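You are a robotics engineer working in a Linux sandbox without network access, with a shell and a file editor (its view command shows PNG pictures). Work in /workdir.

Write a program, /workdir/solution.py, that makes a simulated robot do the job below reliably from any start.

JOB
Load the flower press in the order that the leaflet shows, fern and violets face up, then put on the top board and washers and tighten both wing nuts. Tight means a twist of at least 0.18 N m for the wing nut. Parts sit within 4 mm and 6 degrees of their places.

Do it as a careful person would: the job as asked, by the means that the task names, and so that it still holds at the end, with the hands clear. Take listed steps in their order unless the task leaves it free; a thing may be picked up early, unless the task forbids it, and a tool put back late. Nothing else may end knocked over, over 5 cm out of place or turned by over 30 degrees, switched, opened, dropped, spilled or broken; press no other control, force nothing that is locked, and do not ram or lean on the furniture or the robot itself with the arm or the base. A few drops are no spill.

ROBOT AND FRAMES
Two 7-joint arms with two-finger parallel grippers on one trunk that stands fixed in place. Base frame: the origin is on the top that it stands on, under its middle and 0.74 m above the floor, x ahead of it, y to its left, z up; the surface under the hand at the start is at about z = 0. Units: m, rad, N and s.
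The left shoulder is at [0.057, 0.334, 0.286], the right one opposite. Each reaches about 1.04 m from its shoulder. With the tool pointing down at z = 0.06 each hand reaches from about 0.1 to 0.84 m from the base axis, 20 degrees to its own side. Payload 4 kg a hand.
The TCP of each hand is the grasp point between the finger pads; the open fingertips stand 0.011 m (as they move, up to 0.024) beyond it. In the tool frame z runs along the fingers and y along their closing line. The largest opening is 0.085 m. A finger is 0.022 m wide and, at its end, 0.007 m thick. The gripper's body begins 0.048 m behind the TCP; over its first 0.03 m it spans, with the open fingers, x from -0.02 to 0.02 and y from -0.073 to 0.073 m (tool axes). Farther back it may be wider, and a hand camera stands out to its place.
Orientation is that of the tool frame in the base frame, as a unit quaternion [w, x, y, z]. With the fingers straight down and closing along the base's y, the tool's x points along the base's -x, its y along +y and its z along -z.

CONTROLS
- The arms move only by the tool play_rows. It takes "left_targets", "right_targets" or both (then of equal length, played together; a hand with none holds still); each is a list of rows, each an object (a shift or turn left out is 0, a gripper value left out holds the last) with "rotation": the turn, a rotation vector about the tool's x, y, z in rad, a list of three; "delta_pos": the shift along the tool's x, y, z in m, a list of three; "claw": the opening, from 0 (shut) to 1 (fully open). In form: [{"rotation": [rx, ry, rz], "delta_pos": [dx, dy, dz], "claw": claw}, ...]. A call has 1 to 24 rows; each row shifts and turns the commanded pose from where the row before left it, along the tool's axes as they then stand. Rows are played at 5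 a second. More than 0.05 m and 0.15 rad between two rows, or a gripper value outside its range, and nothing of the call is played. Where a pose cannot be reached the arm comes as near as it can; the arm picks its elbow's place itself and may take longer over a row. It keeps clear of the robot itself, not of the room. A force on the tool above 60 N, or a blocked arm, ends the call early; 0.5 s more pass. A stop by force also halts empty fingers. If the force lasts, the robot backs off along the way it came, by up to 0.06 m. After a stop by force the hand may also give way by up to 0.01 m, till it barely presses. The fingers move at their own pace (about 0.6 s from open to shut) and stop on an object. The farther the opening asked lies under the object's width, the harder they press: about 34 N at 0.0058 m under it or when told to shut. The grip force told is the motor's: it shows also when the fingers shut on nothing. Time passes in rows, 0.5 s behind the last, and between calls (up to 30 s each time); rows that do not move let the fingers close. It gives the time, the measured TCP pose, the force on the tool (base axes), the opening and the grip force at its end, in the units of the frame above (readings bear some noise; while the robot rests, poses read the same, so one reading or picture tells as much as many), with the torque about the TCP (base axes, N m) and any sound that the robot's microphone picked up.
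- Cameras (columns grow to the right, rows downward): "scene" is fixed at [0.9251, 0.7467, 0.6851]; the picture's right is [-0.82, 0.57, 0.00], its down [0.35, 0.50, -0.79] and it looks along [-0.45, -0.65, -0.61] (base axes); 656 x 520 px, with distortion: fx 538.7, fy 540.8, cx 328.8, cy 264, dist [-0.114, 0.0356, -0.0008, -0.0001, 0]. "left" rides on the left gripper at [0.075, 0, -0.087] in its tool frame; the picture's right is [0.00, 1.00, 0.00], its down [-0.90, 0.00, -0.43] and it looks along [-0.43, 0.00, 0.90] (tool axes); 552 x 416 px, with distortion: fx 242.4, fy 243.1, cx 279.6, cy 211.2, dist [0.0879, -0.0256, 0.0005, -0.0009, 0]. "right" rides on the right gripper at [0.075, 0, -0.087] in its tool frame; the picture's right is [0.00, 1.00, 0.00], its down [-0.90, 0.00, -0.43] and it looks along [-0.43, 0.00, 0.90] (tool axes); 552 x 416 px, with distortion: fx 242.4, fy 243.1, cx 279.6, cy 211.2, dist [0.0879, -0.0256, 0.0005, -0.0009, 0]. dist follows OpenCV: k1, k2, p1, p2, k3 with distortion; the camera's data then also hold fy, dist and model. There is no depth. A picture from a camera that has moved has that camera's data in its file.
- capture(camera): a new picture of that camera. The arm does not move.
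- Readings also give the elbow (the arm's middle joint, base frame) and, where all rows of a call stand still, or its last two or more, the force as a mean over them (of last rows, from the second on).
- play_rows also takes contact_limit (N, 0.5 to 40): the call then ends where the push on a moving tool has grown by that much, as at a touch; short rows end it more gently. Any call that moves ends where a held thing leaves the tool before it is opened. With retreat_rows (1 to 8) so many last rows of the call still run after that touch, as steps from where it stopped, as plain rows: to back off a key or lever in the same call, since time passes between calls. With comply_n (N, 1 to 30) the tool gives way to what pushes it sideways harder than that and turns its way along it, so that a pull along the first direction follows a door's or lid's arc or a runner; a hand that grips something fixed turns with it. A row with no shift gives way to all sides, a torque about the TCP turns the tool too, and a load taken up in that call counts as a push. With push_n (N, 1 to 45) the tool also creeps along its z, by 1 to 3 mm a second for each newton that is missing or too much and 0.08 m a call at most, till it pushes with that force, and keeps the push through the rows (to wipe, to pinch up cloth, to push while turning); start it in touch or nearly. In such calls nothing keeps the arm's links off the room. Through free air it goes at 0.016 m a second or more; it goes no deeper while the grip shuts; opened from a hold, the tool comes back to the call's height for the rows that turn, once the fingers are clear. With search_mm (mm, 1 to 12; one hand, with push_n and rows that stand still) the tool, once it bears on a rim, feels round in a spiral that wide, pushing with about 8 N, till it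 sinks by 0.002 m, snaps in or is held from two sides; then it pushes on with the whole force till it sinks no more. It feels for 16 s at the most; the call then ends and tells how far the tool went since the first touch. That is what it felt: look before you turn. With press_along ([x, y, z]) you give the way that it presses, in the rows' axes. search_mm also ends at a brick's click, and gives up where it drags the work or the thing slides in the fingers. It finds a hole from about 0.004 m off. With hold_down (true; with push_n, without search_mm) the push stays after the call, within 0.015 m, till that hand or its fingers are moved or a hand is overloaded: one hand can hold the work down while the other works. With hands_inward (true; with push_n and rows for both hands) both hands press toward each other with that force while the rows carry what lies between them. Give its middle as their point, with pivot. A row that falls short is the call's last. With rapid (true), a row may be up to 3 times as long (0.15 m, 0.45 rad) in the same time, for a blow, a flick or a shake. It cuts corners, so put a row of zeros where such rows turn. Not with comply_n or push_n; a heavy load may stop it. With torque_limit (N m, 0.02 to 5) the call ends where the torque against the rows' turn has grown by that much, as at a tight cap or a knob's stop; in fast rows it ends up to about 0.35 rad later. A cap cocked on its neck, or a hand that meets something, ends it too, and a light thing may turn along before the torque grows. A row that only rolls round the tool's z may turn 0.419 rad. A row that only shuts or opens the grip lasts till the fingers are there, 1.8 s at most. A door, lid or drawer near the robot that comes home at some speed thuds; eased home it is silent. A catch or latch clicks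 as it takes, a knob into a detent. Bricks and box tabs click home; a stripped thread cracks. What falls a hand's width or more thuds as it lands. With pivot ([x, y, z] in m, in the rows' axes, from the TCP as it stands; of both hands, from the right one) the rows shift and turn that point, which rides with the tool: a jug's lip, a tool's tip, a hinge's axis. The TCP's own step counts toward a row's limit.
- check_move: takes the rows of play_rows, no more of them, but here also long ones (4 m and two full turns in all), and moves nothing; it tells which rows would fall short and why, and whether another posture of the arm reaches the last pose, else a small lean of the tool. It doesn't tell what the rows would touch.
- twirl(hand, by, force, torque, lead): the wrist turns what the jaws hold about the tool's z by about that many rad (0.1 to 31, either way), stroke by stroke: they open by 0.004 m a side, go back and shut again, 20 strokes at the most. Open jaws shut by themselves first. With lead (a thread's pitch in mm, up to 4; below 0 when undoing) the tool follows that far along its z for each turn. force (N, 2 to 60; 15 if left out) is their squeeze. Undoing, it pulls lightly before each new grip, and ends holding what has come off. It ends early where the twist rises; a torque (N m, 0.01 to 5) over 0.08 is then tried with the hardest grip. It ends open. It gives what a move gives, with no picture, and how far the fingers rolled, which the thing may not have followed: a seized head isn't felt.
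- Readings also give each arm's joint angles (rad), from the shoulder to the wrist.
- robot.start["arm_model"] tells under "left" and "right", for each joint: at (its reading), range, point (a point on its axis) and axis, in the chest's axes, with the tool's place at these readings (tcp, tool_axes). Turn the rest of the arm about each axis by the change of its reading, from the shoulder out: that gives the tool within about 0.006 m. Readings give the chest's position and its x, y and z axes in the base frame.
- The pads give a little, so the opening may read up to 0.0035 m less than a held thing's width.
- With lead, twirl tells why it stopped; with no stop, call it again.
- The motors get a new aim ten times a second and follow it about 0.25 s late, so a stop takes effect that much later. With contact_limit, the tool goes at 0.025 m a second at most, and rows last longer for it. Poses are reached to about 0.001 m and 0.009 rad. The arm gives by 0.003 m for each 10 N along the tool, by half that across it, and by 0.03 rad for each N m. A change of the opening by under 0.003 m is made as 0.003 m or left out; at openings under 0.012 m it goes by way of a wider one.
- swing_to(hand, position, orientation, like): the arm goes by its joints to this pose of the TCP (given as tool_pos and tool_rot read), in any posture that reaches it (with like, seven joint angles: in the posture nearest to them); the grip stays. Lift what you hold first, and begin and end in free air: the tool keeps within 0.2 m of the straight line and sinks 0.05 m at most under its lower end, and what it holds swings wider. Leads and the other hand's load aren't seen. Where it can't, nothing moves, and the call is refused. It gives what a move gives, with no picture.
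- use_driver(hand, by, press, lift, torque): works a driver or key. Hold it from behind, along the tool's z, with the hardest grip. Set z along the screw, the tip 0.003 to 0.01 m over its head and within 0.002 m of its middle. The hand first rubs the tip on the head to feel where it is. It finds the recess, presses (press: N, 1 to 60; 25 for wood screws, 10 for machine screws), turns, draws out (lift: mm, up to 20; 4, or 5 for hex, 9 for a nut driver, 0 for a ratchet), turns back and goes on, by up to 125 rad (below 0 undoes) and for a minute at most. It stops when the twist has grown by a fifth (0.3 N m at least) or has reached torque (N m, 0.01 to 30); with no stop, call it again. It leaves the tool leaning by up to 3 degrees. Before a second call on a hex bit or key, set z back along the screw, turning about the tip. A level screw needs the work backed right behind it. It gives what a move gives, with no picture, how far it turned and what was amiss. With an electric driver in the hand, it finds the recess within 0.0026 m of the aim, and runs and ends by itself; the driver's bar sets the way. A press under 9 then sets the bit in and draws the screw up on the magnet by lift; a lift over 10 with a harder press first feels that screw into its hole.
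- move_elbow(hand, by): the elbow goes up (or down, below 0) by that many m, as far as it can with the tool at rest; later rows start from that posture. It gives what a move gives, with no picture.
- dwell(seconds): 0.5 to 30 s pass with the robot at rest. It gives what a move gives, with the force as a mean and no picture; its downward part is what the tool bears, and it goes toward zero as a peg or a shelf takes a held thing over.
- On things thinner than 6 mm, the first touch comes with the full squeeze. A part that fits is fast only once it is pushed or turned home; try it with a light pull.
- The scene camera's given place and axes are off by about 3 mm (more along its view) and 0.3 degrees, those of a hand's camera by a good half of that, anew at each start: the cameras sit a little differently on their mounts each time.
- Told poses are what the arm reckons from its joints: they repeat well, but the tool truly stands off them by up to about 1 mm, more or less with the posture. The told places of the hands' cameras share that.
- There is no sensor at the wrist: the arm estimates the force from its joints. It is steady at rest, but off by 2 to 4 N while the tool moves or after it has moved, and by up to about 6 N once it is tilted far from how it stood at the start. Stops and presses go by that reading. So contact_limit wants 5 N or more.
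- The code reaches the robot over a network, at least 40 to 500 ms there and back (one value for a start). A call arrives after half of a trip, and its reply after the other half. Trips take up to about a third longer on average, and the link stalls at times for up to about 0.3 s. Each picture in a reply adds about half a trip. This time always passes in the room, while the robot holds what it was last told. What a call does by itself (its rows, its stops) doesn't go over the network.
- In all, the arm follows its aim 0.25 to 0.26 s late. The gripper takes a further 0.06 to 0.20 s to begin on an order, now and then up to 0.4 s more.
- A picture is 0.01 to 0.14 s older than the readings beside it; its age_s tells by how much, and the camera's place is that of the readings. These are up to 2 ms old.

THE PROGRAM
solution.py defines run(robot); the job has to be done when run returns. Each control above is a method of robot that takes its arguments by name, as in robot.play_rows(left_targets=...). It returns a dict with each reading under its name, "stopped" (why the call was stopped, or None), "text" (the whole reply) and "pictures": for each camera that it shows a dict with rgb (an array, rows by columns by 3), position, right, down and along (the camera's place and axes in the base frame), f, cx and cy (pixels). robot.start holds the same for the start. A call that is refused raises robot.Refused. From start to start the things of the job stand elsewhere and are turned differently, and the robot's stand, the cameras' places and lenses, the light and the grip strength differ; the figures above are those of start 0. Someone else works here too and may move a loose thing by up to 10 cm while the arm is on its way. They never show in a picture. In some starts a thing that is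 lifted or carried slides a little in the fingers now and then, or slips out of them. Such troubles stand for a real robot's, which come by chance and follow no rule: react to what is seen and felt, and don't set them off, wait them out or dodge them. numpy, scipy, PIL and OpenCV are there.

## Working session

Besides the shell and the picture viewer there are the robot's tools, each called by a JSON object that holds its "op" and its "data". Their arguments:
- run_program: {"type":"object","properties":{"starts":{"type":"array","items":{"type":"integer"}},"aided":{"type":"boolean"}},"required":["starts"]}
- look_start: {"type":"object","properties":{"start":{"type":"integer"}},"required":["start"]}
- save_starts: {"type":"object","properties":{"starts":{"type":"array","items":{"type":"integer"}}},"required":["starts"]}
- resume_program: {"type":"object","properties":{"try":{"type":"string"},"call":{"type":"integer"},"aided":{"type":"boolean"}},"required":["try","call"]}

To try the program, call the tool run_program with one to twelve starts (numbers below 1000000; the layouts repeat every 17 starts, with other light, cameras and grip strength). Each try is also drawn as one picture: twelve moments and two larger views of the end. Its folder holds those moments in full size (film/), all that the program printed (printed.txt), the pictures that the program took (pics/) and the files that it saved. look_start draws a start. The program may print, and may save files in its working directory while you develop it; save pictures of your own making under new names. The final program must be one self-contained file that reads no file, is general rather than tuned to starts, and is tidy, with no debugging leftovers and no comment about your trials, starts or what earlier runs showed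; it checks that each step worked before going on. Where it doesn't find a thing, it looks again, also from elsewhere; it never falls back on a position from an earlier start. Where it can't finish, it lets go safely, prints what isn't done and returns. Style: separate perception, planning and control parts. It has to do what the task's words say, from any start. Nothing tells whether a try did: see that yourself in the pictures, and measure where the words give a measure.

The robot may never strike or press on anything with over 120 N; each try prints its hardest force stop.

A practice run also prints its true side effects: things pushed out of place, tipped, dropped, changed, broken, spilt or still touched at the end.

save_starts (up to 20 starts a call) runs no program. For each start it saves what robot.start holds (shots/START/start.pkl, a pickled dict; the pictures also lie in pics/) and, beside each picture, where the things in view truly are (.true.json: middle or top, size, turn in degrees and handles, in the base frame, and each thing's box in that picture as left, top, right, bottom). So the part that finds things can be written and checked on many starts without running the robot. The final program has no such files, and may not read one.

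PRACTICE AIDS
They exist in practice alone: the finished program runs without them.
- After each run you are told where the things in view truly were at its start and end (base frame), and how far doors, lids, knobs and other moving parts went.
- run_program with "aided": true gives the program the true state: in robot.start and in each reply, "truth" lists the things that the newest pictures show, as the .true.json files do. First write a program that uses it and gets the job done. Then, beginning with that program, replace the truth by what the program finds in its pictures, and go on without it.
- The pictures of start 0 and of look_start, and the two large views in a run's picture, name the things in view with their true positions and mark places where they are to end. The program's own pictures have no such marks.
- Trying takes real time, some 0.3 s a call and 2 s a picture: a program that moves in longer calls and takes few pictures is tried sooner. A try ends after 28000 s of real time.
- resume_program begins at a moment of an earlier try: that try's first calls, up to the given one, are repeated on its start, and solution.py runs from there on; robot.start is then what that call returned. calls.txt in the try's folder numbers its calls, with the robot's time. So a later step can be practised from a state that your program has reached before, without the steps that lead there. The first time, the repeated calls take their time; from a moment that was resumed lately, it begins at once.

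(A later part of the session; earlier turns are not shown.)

```bash
cd /workdir; cat src/21_grasps.py
```

```text
# ======================================================================================
# Planning: grasps and places to set things down
# ======================================================================================

POINTING_DOWN = np.diag([-1.0, 1.0, -1.0])
TIP_CLEARANCE = 0.001
PITCH_RANGE = np.radians([-42, 60])     # beyond it the hand's body or camera would meet the table
LEVEL_WINGS = np.radians(9)             # a steeper nut twists out of a grasp on its wing tips
TIP_BITE = 0.009                        # how far the fingertips reach past a nut's wing tips
FOOT_GRIP = 0.017                       # from a nut's foot to where a pad bears on both its wings
GENTLE_SQUEEZE = 0.0142                 # a harder one may flip a washer that the pads ride up on
SWEEP_GAP, DRAG_GAP = 0.06, 0.001
ARMS_GIVE = 0.004                       # how far dragging fingertips lag behind
STOP_GAP = 0.006
NUT_GAP = NUT_SPAN + 0.012              # at this opening the fingers go round a nut without touching it
FEELING_TURN = 0.6                      # how far the hand turns on to feel whether a nut is tight
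ALL_YAWS = np.radians(np.arange(0, 360, 15))
SELF_RIGHTING = np.radians(24)          # a nut that is let go within this of upright stands up


@dataclass
class Grasp:
    pose: np.ndarray
    width: float
    opening: float
    cost: float = 0.0
    feel: bool = False                  # whether the fingertips have to find the ground by touch
    pinch: float = 0.0                  # how far up the thing's own axis the pads have it between them
    squeeze: float = 0.0                # the opening that is asked for in the end


def fingertip_points(*gaps):
    """Points on the lower edges of both fingers at these openings, in tool axes."""
    return np.array([(x, side * (gap / 2 + out), fingertip_depth(gap) - back) for gap in gaps for side in (1, -1)
                     for x in (-PAD_HALF_WIDTH, 0, PAD_HALF_WIDTH)
                     for out, back in ((0, 0), (0.007, 0), (0, 0.012), (0.010, 0.012), (0.013, 0.025))])


def clear_of_ground(grasp, layout, but=None):
    """Lifts a grasp till the fingers, open or shut, are above the ground. Returns by how much."""
    points = tool_frame(grasp.pose).to_world(fingertip_points(*np.linspace(grasp.width, grasp.opening, 3)))
    lift = max(0.0, TIP_CLEARANCE - (points[:, 2] - layout.ground_height(points, but)).min())
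    grasp.pose = raised(grasp.pose, lift)
    return lift


def flat_grasps(thing, width, underside, offsets, yaws, layout):
    """Grasps across a flat thing, with the fingertips a little under it where there is room.

    Where there is none, upright fingers would ride up onto it, so the hand leans and pinches with its pads' corners.
    """
    grasps = []
    for yaw, offset, pitch, spare in itertools.product(yaws, offsets, (0, 0.17, -0.17, 0.34, -0.34), (0.016, 0.008)):
        frame, corner = thing.moved(np.zeros(3), yaw * UP), PAD_HALF_WIDTH * abs(np.sin(pitch))
        tips = frame.to_world([-offset, 0, corner / 3 - underside - 0.0045])
        pose = tool_pose(tips, frame.axes @ POINTING_DOWN @ turn([0, pitch, 0]))
        grasp = Grasp(backed(pose, fingertip_depth(width)), width, width + spare)
        lift = clear_of_ground(grasp, layout, thing)
        grasp.feel = lift + corner / 3 > 0.002 + underside / 2
        if grasp.feel and thing.kind == "washer":
            grasp.pose = shifted(grasp.pose, -np.sign(pitch) * (PAD_HALF_WIDTH - 0.0022) * frame.axes[:, 0])
            grasp.squeeze = GENTLE_SQUEEZE
            lift += clear_of_ground(grasp, layout)
        grasp.cost = 4000 * lift + 500 * abs(offset - offsets[0]) + 8 * ((spare < 0.01) != grasp.feel)
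        grasp.cost += 180 - 350 * abs(pitch) + 20 * (pitch < 0) if grasp.feel else 90 * abs(pitch)
        if lift - 2 * corner / 3 < 0.005 + max(underside, WASHER_THICKNESS):
            grasps.append(grasp)
    return grasps


def layer_grasps(layer, layout):
    """The top board is taken a little off its middle, so that the camera sees its end."""
    length, width, thickness = LAYER_SIZE[layer.kind]
    offsets = (length - LAYER_SIZE["vent card"][0]) / 2 + np.arange(0, 0.07, 0.012)
    return flat_grasps(layer, width, thickness, offsets, (0, np.pi), layout)


def washer_grasps(washer, layout, yaws=ALL_YAWS):
    grasps = flat_grasps(washer, 2 * WASHER_RADIUS, 0.0, [0.0], yaws, layout)
    return [grasp for grasp in grasps if washer.tilt < (0.01 if grasp.feel else 0.45)]


def upright_pitch(held):
    """The tool's pitch at which a nut that is held by its wing tips stands upright."""
    return np.arctan2(held.axes[0, 2], -held.axes[2, 2])


def by_its_foot(held):
    return abs(held.axes[1, 2]) > 0.7


def tip_grasps(nut, layout):
    """Grasps on both wing tips, if these are level. For a lying nut the hand leans the way that stands it up."""
    if abs(nut.axes[2, 0]) > np.sin(LEVEL_WINGS):
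        return []
    upright, depth, grasps = nut.tilt < 0.1, fingertip_depth(NUT_SPAN), []
    tips = nut.to_world([[side * NUT_SPAN / 2, 0, WING_TIP_HEIGHT] for side in (1, -1)])
    pitches = np.radians(np.arange(-20, 21, 10) if upright else np.arange(-40, 41, 10))
    offsets = [0.0] if upright else np.arange(-7.5, 8, 1.5) / 1000
    for side, pitch, offset in itertools.product((1, -1), pitches, offsets):
        pose = np.array([*tips.mean(axis=0), nut.yaw + side * np.pi / 2, pitch, 0])
        pose = shifted(pose, -tool_axes(pose) @ [offset, 0, depth - TIP_BITE])
        grasp = Grasp(pose, NUT_SPAN, NUT_SPAN + 0.011, pinch=WING_TIP_HEIGHT)
        clear_of_ground(grasp, layout)
        frame = tool_frame(grasp.pose)
        on_pads = frame.to_local(tips)
        margin = min(depth - on_pads[:, 2].max(), PAD_HALF_WIDTH - np.abs(on_pads[:, 0]).max())
        needed = upright_pitch(nut.seen_from(frame))
        left_over = abs(needed - np.clip(needed, *PITCH_RANGE))
        if margin > 0.0012:
            grasp.cost = 150 * abs(needed) if upright else 70 + 20 * (left_over > SELF_RIGHTING)
            grasp.cost += 150 * max(0.0, 1 - margin / 0.005) ** 2 + 500 * abs(offset)
            grasps.append(grasp)
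    return grasps


def foot_grasps(nut, layout):
    """Grasps on a nut that lies on its side, between its foot and the hollow of its wings."""
    if abs(nut.tilt - np.pi / 2) > 0.27:
        return []
    slope, depth, grasps = np.arcsin(nut.axes[2, 0]), fingertip_depth(FOOT_GRIP), []
    contacts = nut.to_world([(side * PAD_HALF_WIDTH, 0, FOOT_GRIP) for side in (1, -1)] + [(0, 0, 0)])
    for side, skew, spare in itertools.product((1, -1), (0, -0.15, 0.15, -0.21, 0.21), (0.013, 0.009)):
        yaw = np.arctan2(*(side * nut.axes[1::-1, 2])) - np.pi / 2
        pitch = skew - slope * np.sign(heading(yaw) @ nut.axes[:, 0])
        pose = np.array([*nut.to_world(FOOT_GRIP / 2 * UP), yaw, pitch, 0])
        grasp = Grasp(backed(pose, depth - 0.005), FOOT_GRIP, FOOT_GRIP + spare, pinch=FOOT_GRIP / 2)
        clear_of_ground(grasp, layout)
        margin = depth - tool_frame(grasp.pose).to_local(contacts)[:, 2].max()
        if margin > 0.0008:
            grasp.cost = 60 * max(0.0, 1 - margin / 0.004) ** 2 + 8 * (spare < 0.01) + 50 * abs(skew)
            grasps.append(grasp)
    return grasps


def sweeps(nut, layout):
    """(cost, start, end) of ways to push a nut with one finger from an awkward place onto open, level ground."""
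    middle, ways = middle_of(nut), []
    for bearing, distance in itertools.product(np.radians(np.arange(0, 360, 20)), (0.02, 0.03, 0.045, 0.08)):
        along = heading(bearing)
        goal = middle + distance * along
        track = layout.ground_height(np.linspace(middle, goal, 6))
        if np.ptp(layout.ground_height(goal + np.vstack([ring(0.028, 0), ring(0.016, 0)]))) or np.diff(track).max() > 0:
            continue
        strain = min(reach_strain(side, np.array([*goal, 0, 0, 0])) for side in SIDES.values())
        for side, pitch in itertools.product((1, -1), (0, 0.3, -0.3, 0.6, -0.6)):
            start = np.array([*(middle + 0.005 * along), bearing + side * np.pi / 2, pitch, 0])
            tips = tool_axes(start) @ [-0.006 * np.sign(pitch), 0, fingertip_depth(SWEEP_GAP)]
            start, push = shifted(start, -tips - 0.01 * UP), (distance + 0.012) * along
            lift = max(clear_of_ground(Grasp(shifted(start, share * push), SWEEP_GAP, SWEEP_GAP), layout)
                       for share in np.linspace(0, 1, 6))
            if lift < 0.0135 + PAD_HALF_WIDTH * abs(np.sin(pitch)) / 2:
                start = raised(start, lift)
                ways.append((4000 * lift + 300 * distance + 3 * strain, start, shifted(start, push)))
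    return ways


def drags(thing, layout):
    """(cost, start, end) of ways to slide a flat thing under the fingertips to where the fingers have room round it."""
    underside, place = thing.to_world(footprint(thing.kind)), Body.level(*thing.position[:2], 0.0, thing.yaw)
    if thing.kind == "washer":
        middle, core, room = middle_of(thing), ring(0.011, 0), np.vstack([ring(0.028, 0), ring(0.018, 0)])
    else:
        middle, core, room = thing.position, ring(0.02, 0), np.vstack([ring(0.038, 0), ring(0.03, 0)])
    ways = []
    for bearing, distance in itertools.product(ALL_YAWS, (0.01, 0.02, 0.03, 0.05, 0.08)):
        along = heading(bearing)
        track = layout.ground_height(underside + np.linspace(0, distance, 10)[:, None, None] * along)
        under, around = (layout.ground_height(place.to_world(points) + distance * along) for points in (core, room))
        if (track > np.maximum(track[0], underside[:, 2] + 0.001)).any() or max(*under, *around) > under.min():
            continue
        strain = min(reach_strain(side, np.array([*(middle + distance * along), 0, 0, 0])) for side in SIDES.values())
        for turned, ahead in itertools.product(np.pi / 2 * np.arange(4), (0.0, 0.005, 0.01)):
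            start = np.array([*(middle + ahead * along + fingertip_depth(DRAG_GAP) * UP), bearing + turned, 0, 0])
            end = shifted(start, (distance + ARMS_GIVE) * along)
            if all(clear_of_ground(Grasp(pose, DRAG_GAP, DRAG_GAP), layout) < 0.001 for pose in (start, end)):
                ways.append((600 * distance + 1500 * ahead + 3 * strain, start, end))
    return ways


def brass_grasps(part, layout):
    if part.kind == "washer":
        return washer_grasps(part, layout)
    return tip_grasps(part, layout) + foot_grasps(part, layout)


def tip_hold(held):
    """How a nut that one hand holds by its foot is to sit in the other hand, whose camera faces the first."""
    across = np.array([np.sign(held.axes[2, 1]), 0, 0])
    depth = fingertip_depth(NUT_SPAN) - TIP_BITE + WING_TIP_HEIGHT
    return Body(depth * UP, np.column_stack([np.cross(across, -UP), across, -UP]), held.kind)


def meeting_poses(giver_side):
    """(cost, pose) for the hand that takes a nut over in the air, each hand leaning to its own side."""
    return [(150 * z + 30 * abs(swing) + 40 * abs(pitch + 0.8),
             np.array([x, y, z, giver_side * np.pi / 2 + swing, pitch, 0]))
            for x, y, z in itertools.product((0.4, 0.5, 0.6), (-0.15, 0.0, 0.15), (0.11, 0.17, 0.26))
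            for swing in (0, -0.5, 0.5) for pitch in (-0.8, -0.55, -1.05)]


def resting(pose, held, gap, layout):
    """This pose, lowered or lifted till the held thing or the fingers just clear the ground."""
    frame = tool_frame(pose)
    points = np.vstack([frame.to_world(fingertip_points(gap, gap + 0.012)), corners_of(held.carried_by(frame))])
    return raised(pose, 0.0003 - (points[:, 2] - layout.ground_height(points)).min())


def free_spots(layout, others, across=RAILS_MIDDLE):
    """(place, yaw) on a line along each rack, clear of the layers and of these points."""
    spots = [(rack.to_world([across, y, 0]), rack.yaw) for rack in layout.racks for y in (-0.123, -0.041, 0.041, 0.123)]
    taken = [layer.position for layer in layout.layers] + list(others)
    return [spot for spot in spots if all(np.linalg.norm(spot[0] - point) > 0.06 for point in taken)]


def flat_set_downs(held, layout, others):
    """(cost, pose) of ways to lay a layer across the rails, or a washer on one, where the fingers can take it again."""
    if held.kind == "washer":
        spots = [spot for rail in RAILS for spot in free_spots(layout, others, rail)]
        yaws, top = (np.pi / 2, -np.pi / 2), RAIL_TOP
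    else:
        spots, yaws, top = free_spots(layout, others), (0, np.pi), RAIL_TOP + LAYER_SIZE[held.kind][2]
    return [(0.0, pose_for(held, Body.level(*spot[:2], top, yaw + turned))) for spot, yaw in spots for turned in yaws]


def nut_set_downs(held, gap, layout, others):
    """(cost, pose) of ways to stand a held nut up, or else to lay it on its side."""
    needed = upright_pitch(held)
    reached = np.clip(needed, *PITCH_RANGE)
    pitches = [(60 * abs(needed - pitch), pitch) for pitch in reached - np.sign(needed) * np.radians([0, 5, 10, 15])
               if abs(needed - pitch) < SELF_RIGHTING]
    pitches += [(60, needed - np.sign(needed) * np.pi / 2)] if abs(needed) > 0.8 else []
    if by_its_foot(held):
        pitches = [(0, 0.0)]
    options, spots = [], [spot for spot, _ in free_spots(layout, others)]
    for (cost, pitch), yaw, spot in itertools.product(pitches, np.radians(np.arange(0, 360, 20)), spots):
        pose = np.array([0, 0, 0, yaw, pitch, 0])
        pose = resting(shifted(pose, spot - tool_axes(pose) @ middle_of(held)), held, gap, layout)
        fall = corners_of(held.carried_by(tool_frame(pose)))[:, 2].min() - spot[2]
        options.append((cost + 3000 * fall, pose))
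    return options


def look_pairs(grasp_pose):
    """Pairs of poses for two views of what lies at a grasp, the second of them straight behind the grasp."""
    axes = tool_axes(grasp_pose)
    behind = backed(grasp_pose, 0.065)
    offsets = [(-0.07, 0), (-0.045, 0.06), (-0.045, -0.06), (0.01, 0.07), (0.01, -0.07)]
    shifts = [axes @ [x, y, -0.005] for x, y in offsets]
    return [[shifted(behind, [*shift[:2], max(shift[2], 0.0)]), behind] for shift in shifts]


def press_lookout(press, yaw, pitch=0.0):
    """A pose along the press from which the hand sees both its sides and at least one end."""
    return np.array([*press.position[:2], TRAVEL_HEIGHT, yaw, pitch, 0])


def cross_lookouts(press):
    """Poses across the press, from which the hand sees both its ends past a held layer."""
    return [np.array([*(press.position + back * heading(yaw))[:2], 0.15, yaw, 0, 0])
            for back in (CAMERA_OFFSET[0], 0.045) for yaw in (press.yaw + np.pi / 2, press.yaw - np.pi / 2)]


def stop_poses(layout, stud):
    """Poses for fingers that keep the press from turning along with the nut on this stud.

    They stand beside the far end of the top board, on the side that it would swing to.
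    """
    away = unit((layout.press.position - stud) * [1, 1, 0])
    aside, poses = np.cross(away, UP), []
    for yaw, pitch in itertools.product(layout.press.yaw + ALL_YAWS, (0, 0.25, -0.25, 0.5, -0.5)):
        pose = np.array([0, 0, 0, yaw, pitch, 0])
        points = fingertip_points(STOP_GAP) @ tool_axes(pose).T
        points = points[np.argsort(points @ aside)]
        bearing = points[points[:, 2] < points[:, 2].min() + 0.014][0]
        place = layout.press.position * [1, 1, 0] + 0.082 * away + (LAYER_SIZE["top board"][1] / 2 + 0.0025) * aside
        if (bearing - points[0]) @ aside < 0.004:
            poses.append(shifted(pose, place + (layout.stack_top - 0.014) * UP - [*bearing[:2], points[:, 2].min()]))
    return poses


def nut_strokes(nut, seat, side):
    """(cost, first pose, poses of a stroke) for turning a nut on its stud, with the pads on both sides of its hub."""
    hub = [*nut.position[:2], seat + 0.0045 + fingertip_depth(2 * HUB_RADIUS)]
    strokes = []
    for last in ALL_YAWS:
        stroke = [np.array([*hub, last + angle, 0, 0]) for angle in np.linspace(np.pi, -FEELING_TURN, 8)]
        off_centre = abs(reference_posture(side, stroke[3][None])[4][0] % (2 * np.pi) - np.pi)
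        if off_centre < 1.0:
            strokes.append((40 * off_centre, np.array([*hub, last + (nut.yaw - last) % np.pi, 0, 0]), stroke))
    return strokes


def turning_sweep(side, stud):
    """Capsules round an arm that looks at the nut on this stud and turns it."""
    poses = np.array([[*(stud + height * UP), 0, 0, 0] for height in (0.012, 0.085)])
    capsules = [(stud + 0.05 * UP, stud + 0.09 * UP, 0.065), (stud + 0.11 * UP, stud + 0.17 * UP, 0.101)]
    for elbow, wrist in zip(*reference_posture(side, poses)[:2]):
        capsules += [(stud, wrist, 0.047), (wrist, elbow, 0.047), (elbow, shoulder(side), 0.047)]
    return capsules
```

```bash
cd /workdir; cat src/30_control.py
```

```text
# ======================================================================================
# Control: the arms
# ======================================================================================

MAX_ROWS = 24
TOUCH_FORCE = 7.0
PRELOAD = 0.0007                     # how far under the ground sliding fingertips are aimed
TIGHT_TWIST = 0.35                   # twice what the job asks for, as the reading is rough
LOOSE_TWIST = 0.10
FEELING_STEP = 0.08
MOST_STROKES = 24
MOST_OPTIONS = 30
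PARK_BEARING, PARK_DISTANCE = 0.8, 0.38
PARK_JOINTS = [-PARK_BEARING, 0.16, 0.0, 1.51, 0.0, 1.47, 0.0]


def rows_along(poses):
    """Rows for play_rows that lead through these poses."""
    axes = tool_axes(poses)
    return [{"delta_pos": (axes[i].T @ (poses[i + 1, :3] - poses[i, :3])).tolist(),
             "rotation": Rotation.from_matrix(axes[i].T @ axes[i + 1]).as_rotvec().tolist()}
            for i in range(len(poses) - 1)]


class Arm:
    """One arm with its camera. Rows are relative to the commanded pose, so that pose is tracked here."""

    def __init__(self, robot, name, readings, layout):
        self.robot, self.name, self.readings, self.layout = robot, name, readings, layout
        self.side = SIDES[name]
        self.kinematics = Kinematics(readings["arm_model"][name], readings["chest position"])
        self.offset = np.zeros(3)       # from the tool's readings to where its camera's told place puts it
        self.command = np.zeros(6)
        self.command = self.pose
        self.mount = np.zeros(6)        # how the camera sits off its told place
        self.held = None                # what the fingers hold, in tool axes
        self.parked = False
        self.attempt = 0                # how often the present step has failed
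        self.other = None

    def reading(self, name):
        return self.readings[f"{self.name}_{name}"]

    @property
    def pose(self):
        w, x, y, z = self.reading("tool_rot")
        axes = Rotation.from_quat([x, y, z, w]).as_matrix()
        return tool_pose(self.reading("tool_pos") + self.offset, axes, self.command[3])

    @property
    def frame(self):
        return tool_frame(self.pose)

    @property
    def gap(self):
        return self.reading("finger_gap")

    @property
    def grips(self):
        return self.reading("finger_force") > 3

    @property
    def twist(self):
        return self.reading("wrist_torque")[2]

    @property
    def joints(self):
        return np.array(self.reading("joint angles"))

    @property
    def roll(self):
        return np.pi - self.joints[6]

    def capsules(self):
        """The arm as it stands, for the other arm to keep clear of."""
        frame, root, spheres = self.frame, shoulder(self.side), hand_spheres(self.gap)[:-4]
        elbow, wrist = np.array(self.reading("elbow")), frame.to_world([0, 0, -HAND_LENGTH])
        links = [(root * [1, 1, 0], root, 0.048), (root, elbow, 0.047), (elbow, wrist, 0.047),
                 (wrist, frame.to_world([0, 0, -0.17]), 0.047)]
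        return links + [(at, at, radius) for at, radius in zip(frame.to_world(spheres[:, :3]), spheres[:, 3])]

    def planner(self, gap=None, alone=False):
        """A planner for this arm; alone, it assumes that the other arm will be parked."""
        others, root = self.other.capsules(), shoulder(-self.side)
        if alone:
            others = [others[0], (root, root + [0.09, 0.0, 0.41], 0.05)]
        load = self.held if self.held and self.held.kind in LAYER_SIZE else None
        return Planner(self.side, self.kinematics, self.layout, others, gap or self.gap, load)

    def look(self):
        view = View(self.robot.capture(camera=self.name)["pictures"][self.name])
        view.tool = TOOL_IN_CAMERA.carried_by(view.camera)
        correction = 0.5 * (view.tool.position - self.pose[:3])
        self.offset, self.command = self.offset + correction, shifted(self.command, correction)
        view.camera = view.camera.moved(self.mount[:3], self.mount[3:])
        return view.behind(*(view.tool.to_world(part) for part in finger_parts(self.gap)))

    def call(self, control, **arguments):
        try:
            reply = getattr(self.robot, control)(**arguments)
        except self.robot.Refused as refusal:
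            raise Trouble(f"the {self.name} arm refused {control}: {refusal}") from refusal
        self.readings.update(reply)
        stopped = reply["stopped"] or ""
        arm = self.other if f"{self.other.name} hand" in stopped else self
        if arm.held and "left the tool" in stopped:
            kind, arm.held, self.command = arm.held.kind, None, self.pose
            raise Trouble(f"the {kind} slipped out of the {arm.name} hand")
        return reply

    def play(self, rows, **options):
        return self.call("play_rows", **{f"{self.name}_targets": rows}, **options)

    def move(self, waypoints, gap=None, step=ROW_SHIFT, **options):
        """Moves along straight legs. Returns why the move was stopped, or None."""
        self.parked = False
        poses = path_poses([self.command, *waypoints], step)
        if len(poses) == 1:
            poses = np.array([self.command, waypoints[-1]])
        rows = rows_along(poses)
        if gap is not None:
            rows[0]["claw"] = gap / MAX_GAP
        for first in range(0, len(rows), MAX_ROWS):
            stopped = self.play(rows[first:first + MAX_ROWS], **options)["stopped"]
            self.command = poses[min(first + MAX_ROWS, len(rows))].copy()
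            error = self.pose - self.command
            if stopped or np.linalg.norm(error[:3]) > 0.012 or np.abs(error[3:]).max() > 0.06:
                self.command = self.pose
                return stopped or "it fell short"
        self.command += error * np.repeat([0.9 if np.linalg.norm(error[:3]) > 0.0015 else 0.5, 0.3], 3)
        return None

    def go(self, *poses, gap=None, **options):
        """Goes straight through these nearby poses."""
        stopped = self.move([near_to(self.command, pose) for pose in poses], gap, **options)
        if stopped:
            raise Trouble(f"the {self.name} arm was stopped: {stopped}")

    def rise(self, height, gap=None):
        self.go(raised(self.command, height), gap=gap)

    def get_clear(self):
        """Lifts the hand off the table, aslant if the way straight up is barred."""
        for aside in [np.zeros(3), *ring(0.04, 0, 8)]:
            goal = shifted(self.command, aside + (TRAVEL_HEIGHT - self.command[2]) * UP)
            if self.command[2] < TRAVEL_HEIGHT - 0.015 and (not aside.any() or self.can_follow([goal])):
                self.move([goal])

    def settle(self, pose):
        """Goes to a nearby pose as exactly as the arm can."""
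        for _ in range(5):
            self.go(pose)
            error = self.pose - near_to(self.command, pose)
            if np.linalg.norm(error[:2]) < 0.0005 and abs(error[3]) < 0.006:
                break

    def lower(self, pose, step=0.005):
        """Goes down to a nearby pose, but stops at a touch. Returns how far above that pose it is."""
        self.move([near_to(self.command, pose)], step=step, contact_limit=TOUCH_FORCE)
        return self.pose[2] - pose[2]

    def feel_round(self):
        """Presses down lightly and searches in a spiral till what the hand holds sinks in."""
        self.play([{}, {}], push_n=4, search_mm=5, press_along=(-UP @ self.frame.axes).tolist())
        self.command = self.pose

    def can_follow(self, waypoints):
        """Asks the robot whether the arm would get along this way."""
        coarseness = max(1.0, path_rows([self.command, *waypoints]) / 18)
        poses = path_poses([self.command, *waypoints], ROW_SHIFT * coarseness, ROW_TURN * coarseness)
        return len(poses) == 1 or "every row is in reach" in self.robot.check_move(
            **{f"{self.name}_targets": rows_along(poses)})["text"]

    def approaches(self, free, work=(), gap=None, alone=False):
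        return self.planner(max(self.gap, gap or 0.0), alone).approaches(self.command, self.joints, free, work)

    def travel(self, *free, work=(), gap=None):
        """Goes to the first of these poses by a free way, and such that it can go on to the others and to the work."""
        self.lift_elbow()
        for waypoints in self.approaches(free, work, gap):
            if self.can_follow(waypoints):
                stopped = self.move(waypoints, gap)
                if stopped:
                    raise Trouble(f"the {self.name} arm was stopped: {stopped}")
                return
        raise NoWay(f"the {self.name} arm finds no free way")

    def lift_elbow(self):
        """Brings an elbow that has swung aside back up."""
        sag = reference_posture(self.side, self.pose[None])[0][0] - self.reading("elbow")
        if np.linalg.norm(sag) > 0.08 and sag[2] > 0.01 and self.pose[2] > 0.08:
            self.call("move_elbow", hand=self.name, by=float(sag[2]))
            self.command = self.pose

    def park(self, on_its_own=False):
        """Takes the hand up and aside, out of the other hand's way and of the scene camera's view."""
        if self.parked:
            return
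        bearing = self.side * PARK_BEARING
        place = (shoulder(self.side) + PARK_DISTANCE * heading(bearing)) * [1, 1, 0] + HIGH_TRAVEL * UP
        for roll in (np.clip(self.roll, 2.0, 2 * np.pi - 2.0), np.pi, self.roll):
            with suppress(NoWay):
                self.travel(np.array([*place, bearing + self.side * roll, 0, 0]))
                self.parked = True
                return
        if on_its_own or self.other.parked:
            self.swing_to(np.array([*place, bearing + self.side * np.pi, 0, 0]))
            self.parked = True
        else:
            self.other.park(on_its_own=True)
            self.park()

    def swing_to(self, pose):
        """Gets out of a posture from which no way is found: up above everything, then over by the joints."""
        self.move([raised(self.command, max(0.0, HIGH_TRAVEL - self.command[2]))])
        if self.command[2] < HIGH_TRAVEL - 0.03:
            raise NoWay(f"the {self.name} arm cannot get out of the way")
        x, y, z, w = Rotation.from_matrix(tool_axes(pose)).as_quat()
        self.call("swing_to", hand=self.name, position=pose[:3].tolist(), orientation=[w, x, y, z], like=PARK_JOINTS)
        self.command = self.pose

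    def set_gap(self, gap):
        self.play([{"claw": gap / MAX_GAP}])

    def shut(self, width, squeeze=0.0, pause=0):
        """Closes the fingers on something of this width, in small steps so as not to knock it away."""
        gaps = max(squeeze, width - 0.0043) + 0.0031 * np.arange(3, -1, -1)
        gaps = [*gaps[gaps < self.gap - 0.003], squeeze]
        self.play([row for gap in gaps for row in [{"claw": gap / MAX_GAP}] + [{}] * pause])
        self.play([{}, {}])

    def straddle(self, grasp):
        """Goes down to a grasp from just above it, with open fingers."""
        self.go(raised(grasp.pose, 0.022), gap=grasp.opening)
        self.settle(raised(grasp.pose, 0.022))
        if self.lower(raised(grasp.pose, 0.003 * grasp.feel)) > 0.003:
            self.rise(0.05)
            raise Trouble("the fingers met something")

    def close_on(self, grasp, thing):
        """Takes hold. For a thin thing on level ground, the fingertips slide on that ground as they shut."""
        self.straddle(grasp)
        if grasp.feel:
            self.lower(raised(grasp.pose, -0.009), step=0.0015)
            self.rise(fingertip_depth(grasp.width) - fingertip_depth(grasp.opening) - PRELOAD)
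        self.shut(grasp.width, grasp.squeeze, pause=3 * grasp.feel)
        self.hold(thing, grasp.pinch)
        if grasp.feel:
            self.go(raised(self.command, 0.006), step=0.002)
        if abs(self.gap - grasp.width) > 0.004 or not self.grips:
            self.held = None
            self.set_gap(grasp.opening)
            self.rise(0.05)
            raise BadGrip("the fingers did not shut on it squarely")

    def take_over(self, pose, width):
        """Goes in along the fingers and shuts them on what the other hand holds."""
        self.settle(backed(pose, 0.035))
        blocked = self.move([near_to(self.command, pose)], step=0.005, contact_limit=TOUCH_FORCE)
        if not blocked:
            self.shut(width)
        if blocked or abs(self.gap - width) > 0.003:
            self.set_gap(width + 0.014)
            self.go(backed(self.command, 0.07))
            raise Trouble("the hand did not get hold of what the other one offered")

    def sweep(self, start, end):
        """Goes down round a thing with open fingers and pushes it along the ground."""
        self.go(raised(start, 0.022))
        if self.lower(start) < 0.003:
            self.move([near_to(self.command, end)], step=0.005, contact_limit=TOUCH_FORCE)
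            self.go(shifted(self.command, 0.004 * unit(start[:3] - end[:3])))
        self.rise(0.06)

    def drag(self, start, end):
        """Sets the shut fingertips on a flat thing and slides it along the ground."""
        self.go(raised(start, 0.022))
        if self.lower(raised(start, -0.012), step=0.003) < 0.024:
            self.move([shifted(self.command, end[:3] - start[:3])], step=0.005, push_n=TOUCH_FORCE)
            self.command = self.pose
        self.rise(0.06)

    def spin(self, angle, gap=None, step=0.4, **options):
        """Sets the fingers, then turns them clockwise about their axis. Returns why that was stopped, or None."""
        count = int(np.ceil(abs(angle) / step))
        rows = [{"claw": gap / MAX_GAP}] if gap is not None else []
        stopped = self.play(rows + [{"rotation": [0.0, 0.0, angle / count]}] * count, **options)["stopped"]
        self.command[3] -= angle / 2 if stopped else angle
        if stopped:
            self.command = self.pose
        return stopped

    def feels_tight(self, room, idle):
        """Turns on against a nut in small steps. Returns whether it bears well over the twist that is asked for."""
        twists = [0.0]
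        for _ in range(int(room / FEELING_STEP)):
            self.spin(FEELING_STEP)
            twists.append(self.twist - idle)
            if twists[-1] > 1.5 * TIGHT_TWIST or min(twists[-2:]) > TIGHT_TWIST:
                return True
            if len(twists) > 3 and np.mean(twists[-3:]) < LOOSE_TWIST:
                break
        return False

    def turn_tight(self, first_stroke):
        """Turns the nut between the fingers by half turns, pushing its wings, till it is tight."""
        last_yaw, idle = self.command[3] - first_stroke, [self.twist]
        for _ in range(MOST_STROKES):
            if self.command[3] < last_yaw + 0.1:
                if self.spin(self.command[3] - last_yaw - np.pi, NUT_GAP):
                    raise Trouble("the hand cannot turn back round the wing nut")
                idle.append(self.twist)
            resisted = self.spin(self.command[3] - last_yaw, 0.0, torque_limit=TIGHT_TWIST)
            if self.gap < HUB_RADIUS:
                raise NotThere("there is no wing nut between the fingers")
            if resisted or self.gap > 2 * HUB_RADIUS + 0.0015 or self.twist - np.median(idle) > 2 * LOOSE_TWIST:
                if self.feels_tight(self.command[3] - last_yaw + FEELING_TURN, np.median(idle)):
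                    return
            else:
                idle.append(self.twist)
        raise Trouble("the wing nut does not get tight")

    def hold(self, thing, pinch):
        """Notes what the fingers have shut on; they have centred it."""
        held = thing.seen_from(self.frame)
        held.position = held.position - [0, held.to_world(pinch * UP)[1], 0]
        if thing.kind == "washer":
            held = held.moved(np.zeros(3), np.arctan2(*(held.axes.T @ [-1, 0, 0])[1::-1]) * UP)
        elif thing.kind == "wing nut" and by_its_foot(held):
            flat = np.cross(UP, held.axes.T @ [0, np.sign(held.axes[1, 2]), 0])
            held = held.moved(pinch * UP, flat).moved(-pinch * UP, np.zeros(3))
        self.held = held

    def note_miss(self):
        """The held part has come down on a stud's tip, which tells how far from the camera it really is."""
        part = self.held.carried_by(self.frame)
        ray = middle_of(part) - self.frame.to_world(CAMERA_OFFSET)
        part.position = part.position + ray / ray[2] * np.clip(STUD_TOP - 0.0005 - part.position[2], -0.005, 0.005)
        self.held = part.seen_from(self.frame)

    def let_go(self, spare=0.014):
        self.held = None
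        self.set_gap(min(MAX_GAP, self.gap + spare))
        self.play([{}])


@dataclass(eq=False)
class Option:
    """One way to do a step. It begins at the first of the free poses and goes on to those at the work."""
    arm: Arm
    free: list
    work: list = field(default_factory=list)
    cost: float = 0.0
    gap: float = None
    detail: object = None


def ranked(options, together=False):
    """Yields the options whose poses the arms can take, the best first.

    Each new attempt at a step favours other arms and yaws than the one before.
    """
    @cache
    def planner(arm, gap):
        return arm.planner(gap, alone=not together)

    def price(option):
        arm = option.arm
        poses = option.free + option.work
        variety = 8 * min(arm.attempt, 3) * np.cos(poses[-1][3] + arm.side + 2.4 * arm.attempt)
        return (option.cost + variety + planner(arm, option.gap).effort(arm.command, arm.roll, option.free or poses[:1])
                + reach_strain(arm.side, poses[-1]) + 15 * (arm.parked and not arm.other.parked))

    for option in sorted(options, key=price):
        checks = planner(option.arm, option.gap)
        if all(checks.allows(np.array(poses), poses is option.work) for poses in (option.free, option.work) if poses):
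            yield option


def feasible(options, together=False):
    """Yields those of these options that the arm has a way to. It does not try again near where it has failed."""
    failed = []
    for option in options:
        arm, ends = option.arm, np.array(option.free + option.work)[[0, -1]]
        if any(other is arm and all(map(alike, ends, poses)) for other, poses in failed):
            continue
        if (next(arm.approaches(option.free, option.work, option.gap, not (together or arm.other.parked)), None)
                if option.free else arm.planner(option.gap).can_work(arm.command, arm.joints, option.work)):
            yield option
        failed.append((arm, ends))
        if len(failed) > MOST_OPTIONS:
            return


def begin(options, together=False):
    """Takes an arm to the beginning of the first of these options that it can get to, and returns that one.

    The other arm is parked first, unless the two are to work together.
    """
    for option in feasible(options, together):
        with suppress(NoWay):
            if not together:
                option.arm.other.park()
            option.arm.travel(*option.free, work=option.work, gap=option.gap)
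            return option
    raise NoWay("no arm can get there")
```

```bash
cd /workdir; sed -n '/^class Layout/,/^class Planner/p' src/20_planning.py; sed -n '/^def find_fallen/,/^def /p;/^def lies_at/,/^def /p;/^def shows_its_print/,/^def /p;/^def has_its_colour/,/^def /p' src/10_perception.py
```

```text
class Layout:
    """What is known of the table, as far as the hands have to keep clear of it."""
    press: Body = None
    leaflet: Body = None
    racks: list = field(default_factory=list)
    layers: list = field(default_factory=list)      # those that still lie about
    stack: list = field(default_factory=list)       # the kinds of those on the press
    fitted: list = field(default_factory=list)      # (kind, end) of the brass parts on the studs
    pegs: list = field(default_factory=list)        # the tops of the washers' pegs
    floor: float = 0.0                              # the hands stay above this height

    @property
    def stack_top(self):
        return BASE_SIZE[2] + sum(LAYER_SIZE[kind][2] - SETTLING for kind in self.stack)

    @property
    def top_of_press(self):
        if not self.stack:
            return self.press
        return Body.level(*self.press.position[:2], self.stack_top, self.press.yaw, self.stack[-1])

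    def seat(self, kind, underside, end=None, turned=0.0):
        """The pose of a layer over both studs, or of a brass part over the one at that end."""
        if kind in LAYER_SIZE:
            return Body.level(*self.press.position[:2], underside + LAYER_SIZE[kind][2], self.press.yaw + turned, kind)
        return Body.level(*studs_of(self.press)[end][:2], underside, self.press.yaw + turned, kind)

    def free_ends(self, kind):
        return [end for end in (0, 1) if (kind, end) not in self.fitted]

    def note_if_seated(self, thing):
        """Notes a thing that has been found in its place on the press. Returns whether it is there."""
        if thing.kind in LAYER_SIZE:
            offsets = thing.seen_from(self.seat(thing.kind, self.stack_top))
            seated = np.abs(offsets.position).max() < 0.005 and abs(offsets.axes[0, 0]) > np.cos(0.06)
            self.stack += [thing.kind] * int(seated)
            return seated
        ends = [end for end in (0, 1) if thing.tilt < 0.3 and apart(thing, self.seat(thing.kind, 0.0, end)) < 0.005]
        self.fitted += [(thing.kind, end) for end in ends]
        return bool(ends)

    def space_of(self, kind, end):
        """The corners of the space that a washer or a wing nut takes up on a stud, however it is turned."""
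        foot = ring(WASHER_RADIUS + 0.001, self.stack_top - STUD_TOP + WASHER_THICKNESS / 2)
        wings = [ring(NUT_SPAN / 2 + 0.001, height - FREE_RUN) for height in (NUT_HEIGHT, 0.005)]
        return studs_of(self.press)[end] + np.vstack([foot, *wings * (kind == "wing nut")])

    def fitted_spaces(self):
        return [self.space_of(kind, end) for kind, end in self.fitted]

    def overhang(self, point):
        """How far a point lies outside the part of the table that the racks and the press mark out."""
        corners = np.vstack([corners_of(box) for box in (*self.racks, self.press)])[:, :2].astype(np.float32)
        return -cv2.pointPolygonTest(cv2.convexHull(corners), tuple(point[:2]), True)

    def settled(self, part, eye):
        """A brass part as seen from eye, put level if it nearly is, and moved along the ray onto what bears it."""
        flat = part.kind == "washer" and not np.ptp(self.ground_height(part.position + ring(WASHER_RADIUS, 0)))
        level = part.tilt < (0.6 if flat else 0.15)
        part = Body(part.position, turn_z(part.yaw) if level else part.axes, part.kind, part.score)
        corners = corners_of(part)
        gaps = [(corners[:, 2] - self.ground_height(corners)).min()]
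        gaps += [part.position[2] - PEG_COLLAR] * (part.kind == "washer")
        gap, ray = min(gaps, key=abs), middle_of(part) - eye
        part.position = part.position - ray * gap / ray[2] * (abs(gap) < 0.0035)
        return part

    def resting_poses(self, layer):
        """How a layer at this place would rest on what lies under it, tipped towards either end."""
        place, points = Body.level(*layer.position[:2], 0.0, layer.yaw), footprint(layer.kind)
        planes = np.column_stack([points[:, :2], np.ones(len(points))])
        ground = self.ground_height(place.to_world(points))
        lowest = [linprog([end, 0, 1], -planes, -ground, bounds=(None, None)).x for end in (-0.01, 0.01)]
        return [Body(place.position + (height + LAYER_SIZE[layer.kind][2]) * UP,
                     place.axes @ turn(np.arctan([across, -along, 0])), layer.kind) for along, across, height in lowest]

    def ground_height(self, points, but=None):
        """The height of what lies under these points, but for one layer."""
        boxes = [(rack, RACK_SIZE) for rack in self.racks] + [(self.press, BASE_SIZE)]
        boxes += [(rack.moved([rail, 0, RAIL_TOP - RACK_SIZE[2]], np.zeros(3)), (RAIL_WIDTH, RACK_SIZE[1]))
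                  for rack in self.racks for rail in RAILS]
        boxes += [(layer, LAYER_SIZE[layer.kind]) for layer in self.layers if layer is not but]
        boxes += [(self.top_of_press, BOX_SIZE[self.top_of_press.kind])]
        boxes += [(Body(top, np.eye(3)), (0.011, 0.011)) for top in [*self.pegs, *studs_of(self.press)]]
        boxes += [(Body.level(*space.mean(axis=0)[:2], space[:, 2].max(), 0), np.ptp(space, axis=0))
                  for space in self.fitted_spaces()]
        height = np.zeros(points.shape[:-1])
        for box, size in boxes:
            over = (np.abs(box.to_local(points)[..., :2]) < np.array(size[:2]) / 2 + 0.0008).all(axis=-1)
            height = np.maximum(height, over * box.position[2])
        return height


@dataclass
class Planner:
def lies_at(view, expected):
    """Whether the view shows this box within a few millimetres of where it is expected."""
    box = fit_box([view], expected, np.array([0.004, 0.004, 0.003, 0.015, 0.06, 0.04]), 0.006)
    error = np.abs(corners_of(box) - corners_of(expected)).max(axis=0)
    return bool(box.score > 0.5 and has_its_colour(view, box) and (error < [0.004, 0.004, 0.007]).all())


def has_its_colour(view, body):
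def has_its_colour(view, body):
    size = BOX_SIZE[body.kind]
    rim = [(u * size[0], side * (size[1] / 2 - 0.005), 0) for u in np.linspace(-0.46, 0.46, 15) for side in (1, -1)]
    materials = (body.kind, "rack") if body.kind == "cover blotter" else (material_of(body.kind),)
    return view.share_at(body.to_world(rim), *materials) > 0.5


def recognise_box(views, leaflet, guess, spread=LYING, under=()):
def shows_its_print(view, layer):
    """Whether a blotter has the dark fern or violets on its upper face."""
    points = layer.to_world([(x, y, 0) for x in np.linspace(-0.06, 0.06, 40) for y in np.linspace(-0.018, 0.018, 12)])
    brightness = pixel_values(view.tones[..., 2], view.project(points[view.sees(points)]))
    return np.percentile(brightness, 85) - np.percentile(brightness, 5) > 0.45


def find_fallen(views, leaflet, guess):
def find_fallen(views, leaflet, guess):
    """A layer near guess that may lie at any height and slope, from two views; None if they show none."""
    half = np.array(LAYER_SIZE[guess.kind][:2]) / 2
    grid = np.array([(x, y) for x in np.arange(-0.114, 0.115, 0.006) for y in np.arange(-0.042, 0.043, 0.004)])
    excess = (np.abs(grid) - half).max(axis=1)
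    within, around = (excess < -0.001) & (excess > -0.012), (excess > 0.001) & (excess < 0.012)
    points = np.column_stack([grid, np.zeros(len(grid))])[within | around]
    weights = (within / within.sum() - around / around.sum())[within | around]
    shares = [np.where(view.hidden, np.float32(0.4), view.share(material_of(guess.kind))) for view in views]

    def support(layer):
        seen = [pixel_values(share, view.project(layer.to_world(points))) for view, share in zip(views, shares)]
        return np.mean(seen, axis=0) @ weights - apart(layer, guess)

    def improved(start):
        change, _ = climb(lambda c: support(start.moved(c[:3], c[3:])), np.zeros(6), np.repeat([0.008, 0.12], 3), 400)
        return start.moved(change[:3], change[3:])

    starts = [box.moved(np.zeros(3), [0, slope, 0]) for top in (0.004, 0.018, 0.035, 0.05, 0.068)
              for box in find_boxes(views[0], leaflet, guess.kind, top, 3) if apart(box, guess) < 0.15
              for slope in (-0.3, 0, 0.3)]
    rough = max(map(improved, sorted([guess, *starts], key=support)[-4:]), key=support)
    layer = fit_box(views, improved(rough), ANYHOW, 0.006)
    if layer.tilt < 0.035:
        layer.axes = turn_z(layer.yaw)
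    return layer if layer.score > 0.45 and has_its_colour(views[0], layer) else None


def fit_mount(views, press):
```

```bash
cd /workdir; cat dev/exp12.py dev/trace.py | head -150; ls runs/039_start12 runs/039_start12/film; cat runs/039_start12/printed.txt | head -40
```

```text
# ---- dev: skip strokes / inject drops at chosen places ----
def which():
    p=np.array(G['job'].scout.robot.start['left_tool_pos']); return min(IDS,key=lambda s:np.linalg.norm(p-IDS[s]))
def inject(h,arm):
    kind=arm.held.kind; spec=PLAN.get(which(),{}).get(kind)
    if not spec or G.get(kind): return
    G[kind]=1; L=h.layout; anchor,a,b,z,dyaw=spec; n=unit(L.leaflet.axes[:,2]*[1,1,0]); here=arm.held.carried_by(arm.frame)
    if anchor=='press':
        yaw=L.press.yaw; side=heading(yaw+np.pi/2); side*=np.sign(side@n+1e-6); spot=L.press.position+a*heading(yaw)+b*side
    else:
        rack=min(L.racks,key=lambda r:apart(r,here)); yaw=rack.yaw; spot=rack.to_world([a,rack.to_local(here.position)[1]+b,0])
    for up in (0,0.015,0.03,0.05):
        poses=[pose_for(arm.held,Body.level(*spot[:2],z+up,yaw+dyaw+t)) for t in ((0,np.pi) if kind in LAYER_SIZE else ALL_YAWS[::3])]
        with suppress(NoWay):
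            o=begin(ranked([Option(arm,[raised(p,0.06)],[p]) for p in poses])); arm.go(o.work[0]); arm.let_go(0.02); arm.rise(0.06); T('INJECTED',kind,spot*1000,z+up)
            raise Trouble('injected drop')
    T('NOT INJECTED',kind)
_pl,_pb,_tt,_mn=Hands.place_layer,Hands.place_brass,Arm.turn_tight,Hands.measure_nut_on_stud
def place_layer(h,arm): inject(h,arm); _pl(h,arm)
def place_brass(h,arm,end): inject(h,arm); _pb(h,arm,end)
Hands.place_layer,Hands.place_brass=place_layer,place_brass
Job.tighten_both=lambda s:None


# ---- dev tracing ----
import pickle, time, traceback, functools
np.set_printoptions(precision=1, suppress=True, linewidth=220)
W0=time.time(); LOG=[]; OUT=open('trace.txt','w'); G={}
def T(*a):
    print(f"{G['rd'].get('time_s',0):6.1f} w{time.time()-W0:5.0f}",*a,file=OUT,flush=True)
def fmt(x):
    if isinstance(x,Body): return f"<{x.kind} {x.position*1000} y{np.degrees(x.yaw):.1f} t{np.degrees(x.tilt):.1f} r{np.degrees(np.arcsin(np.clip(x.axes[2,0],-1,1))):.0f} s{x.score:.2f}>"
    if isinstance(x,Arm): return x.name
    if isinstance(x,View): return f"V{getattr(x,'idx','')}"
    if isinstance(x,Option): return f"Opt({x.arm.name} {fmt(x.free[0])} c{x.cost:.0f})"
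    if isinstance(x,Grasp): return f"Grasp({fmt(x.pose)} feel={x.feel} c{x.cost:.0f})"
    if isinstance(x,np.ndarray) and x.shape==(6,): return f"{x[:3]*1000}{np.degrees(x[3:])}"
    if isinstance(x,(float,np.floating)): return f"{x:.4f}"
    if isinstance(x,(tuple,list)): return '('+','.join(fmt(i) for i in x)+')'
    if callable(x) or hasattr(x,'__next__'): return '..'
    return str(x)
def traced(owner,name,extra=None,args=True):
    f=globals()[name] if owner is None else getattr(owner,name)
    @functools.wraps(f)
    def g(*a,**k):
        A=' '.join(fmt(x) for x in a if not isinstance(x,(Hands,Scout,Job))) if args else ''
        try: r=f(*a,**k)
        except Trouble as e:
            T('!!',name,A,type(e).__name__,e); raise
        T(name,A,'->',fmt(r),extra(*a) if extra else ''); return r
    if owner is None: globals()[name]=g
    else: setattr(owner,name,g)
class Spy:
    def __init__(s,r): s.r=r; s.start=r.start; s.Refused=getattr(r,'Refused',Exception)
    def __getattr__(s,n):
        def f(**k):
            r=getattr(s.r,n)(**k)
            if n=='capture':
                LOG.append((k['camera'],r,{a:b for a,b in G['rd'].items() if a not in('pictures','truth','text','arm_model')}))
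            elif n=='check_move':
                if 'every row' not in r['text']: T('   check:',r['text'][:200].replace('\n',' '))
            elif n=='dwell': pass
            elif n!='play_rows' or 'search_mm' in k: T('   ',n,r.get('stopped'),r['text'][:r['text'].find('time_s')][:500].replace('\n',' '))
            elif r.get('stopped') and 'as much as was asked' not in r['stopped']: T('    stop',r['stopped'][:150])
            G['calls']=G.get('calls',0)+1
            if 'microphone' in r['text'] or 'sound' in r['text'] or 'heard' in r['text']: T('    SOUND',[l for l in r['text'].split('\n') if 'sound' in l or 'heard' in l])
            return r
        return f
_look=Arm.look
def look(self):
    v=_look(self); v.idx=len(LOG)-1
    LOG[-1]+=(dict(mount=self.mount.copy(),gap=self.gap,tool=(v.tool.position,v.tool.axes),held=self.held and (self.held.position,self.held.axes,self.held.kind),press=(self.layout.press.position,self.layout.press.axes) if self.layout.press else None,stack=list(self.layout.stack)),)
    return v
Arm.look=look
def TRACE():
    traced(None,'begin',lambda *a:'',False)
    traced(Arm,'settle',lambda s,p:'err '+fmt(s.pose-near_to(s.command,p)))
    traced(Arm,'lower',lambda s,p,*a:'err '+fmt(s.pose-near_to(s.command,p))+' F'+str(s.reading('wrist_force')))
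    traced(Arm,'let_go',lambda s,*a:fmt(s.pose-s.command)+f' gap {s.gap}'); traced(Arm,'shut',lambda s,w,*a,**k:f"gap {s.gap} F {s.reading('finger_force')} {fmt(s.pose)}"); traced(Arm,'sweep'); traced(Arm,'drag',lambda s,*a:fmt(s.pose)); traced(Hands,'pinch_washer'); traced(Hands,'work_free'); traced(Arm,'turn_tight',lambda s,*a:fmt(s.pose));  traced(Arm,'take_over'); traced(Arm,'hold',lambda s,*a:fmt(s.held)); traced(Arm,'feel_round',lambda s:fmt(s.pose)+' F'+str(s.reading('wrist_force')))
    traced(Arm,'close_on',lambda s,g,*_:f"gap {s.gap} F {s.reading('finger_force')} J {np.array(s.reading('joint angles'))}")
    traced(Scout,'survey',lambda s:fmt([s.layout.leaflet,s.layout.press,*s.layout.racks])+str(len(s.layout.layers)))
    traced(Scout,'calibrate',lambda s,a:str(a.mount*1000))
    traced(Scout,'measure_press',lambda s,v:fmt(s.layout.press))
    traced(Scout,'search_press'); traced(Scout,'examine_layer'); traced(None,'find_fallen'); traced(None,'stud_in_bore'); traced(Arm,'note_miss',lambda s:fmt(s.held)); traced(Arm,'feels_tight'); traced(Arm,'spin',lambda s,*a:f"{fmt(s.pose)} gap {s.gap} Tz {s.reading('wrist_torque')[2]} F {s.reading('wrist_force')} j7 {s.reading('joint angles')[6]}"); traced(Scout,'brass_spots'); traced(Scout,'note_stacked'); traced(Scout,'pinpoint_stud',lambda s,*a:fmt(s.layout.press)); 
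    for n in ('measure_nut_on_stud','steady_press','has_gone_on','measure_brass','seen_on_stud','put_aside','set_down','hand_over'): traced(Hands,n)
    traced(Hands,'watch_held',lambda s,a:fmt(a.held)+f" p{np.degrees(upright_pitch(a.held)):.1f}")
    traced(Hands,'lift',lambda s,a,*_:fmt(a.held),False)
    for n in ('load_layer','put_on_stud','tighten','check_nut'): traced(Job,n,lambda *a:'======')
def plain(x):
    if isinstance(x,Body): return ('B',x.position.tolist(),x.axes.tolist(),x.kind,float(x.score))
    if isinstance(x,np.ndarray): return ('A',x.tolist())
    if isinstance(x,list): return [plain(i) for i in x]
    return x
def unplain(x):
    if isinstance(x,tuple): return Body(np.array(x[1]),np.array(x[2]),x[3],x[4]) if x[0]=='B' else np.array(x[1])
    if isinstance(x,list): return [unplain(i) for i in x]
    return x
def state(job):
    return dict(layout={k:plain(v) for k,v in vars(job.layout).items()},brass=plain(job.scout.brass),
                arms=[{k:plain(getattr(a,k)) for k in ('offset','command','mount','held','parked')} for a in job.arms])
def restore(job,s):
    for k,v in s['layout'].items(): setattr(job.layout,k,unplain(v))
    job.scout.brass=unplain(s['brass'])
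    for a,d in zip(job.arms,s['arms']):
        for k,v in d.items(): setattr(a,k,unplain(v))
STATES={}
_persist=Job.persist
def persist(self,step,*a):
    STATES[G.get('calls',0)]=state(self); T('@call',G.get('calls',0),step.__name__,*a); return _persist(self,step,*a)
Job.persist=persist
_init=Job.__init__
def init(self,robot):
    _init(self,robot); G['rd']=self.arms[0].readings; G['job']=self
Job.__init__=init
_run=run
def run(robot):
    G['rd']={}; TRACE(); t0=time.process_time()
    try: (G.get('main') or _run)(Spy(robot))
    except Exception: traceback.print_exc(file=OUT); print(traceback.format_exc()[-200:])
    finally:
        print('robot time',G['rd'].get('time_s'),'cpu',round(time.process_time()-t0),'pics',len(LOG)); OUT.flush()
        pickle.dump(LOG,open('log.pkl','wb')); pickle.dump(STATES,open('states.pkl','wb'))
runs/039_start12:
calls.txt
film
film.png
log.pkl
pics
printed.txt
solution.py
states.pkl
trace.txt

runs/039_start12/film:
00_0s.png
01_45s.png
02_82s.png
03_133s.png
04_209s.png
05_318s.png
06_435s.png
07_563s.png
08_668s.png
09_794s.png
10_908s.png
11_994s.png
Trouble: injected drop.
Trouble: the next part is nowhere to be seen or out of reach.
Trouble: the next part is nowhere to be seen or out of reach.
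Trouble: the next part is nowhere to be seen or out of reach.
Trouble: the next part is nowhere to be seen or out of reach.
Trouble: the next part is nowhere to be seen or out of reach.
Trouble: the next part is nowhere to be seen or out of reach.
Trouble: the next part is nowhere to be seen or out of reach.
Trouble: the next part is nowhere to be seen or out of reach.
Trouble: the next part is nowhere to be seen or out of reach.
Giving up, as a step failed 9 times. Not done: loading the layers and the top board, finding the washers and the wing nuts, putting on the washers, putting on the wing nuts, tightening the wing nuts.
robot time 994.2 cpu 67 pics 148
```

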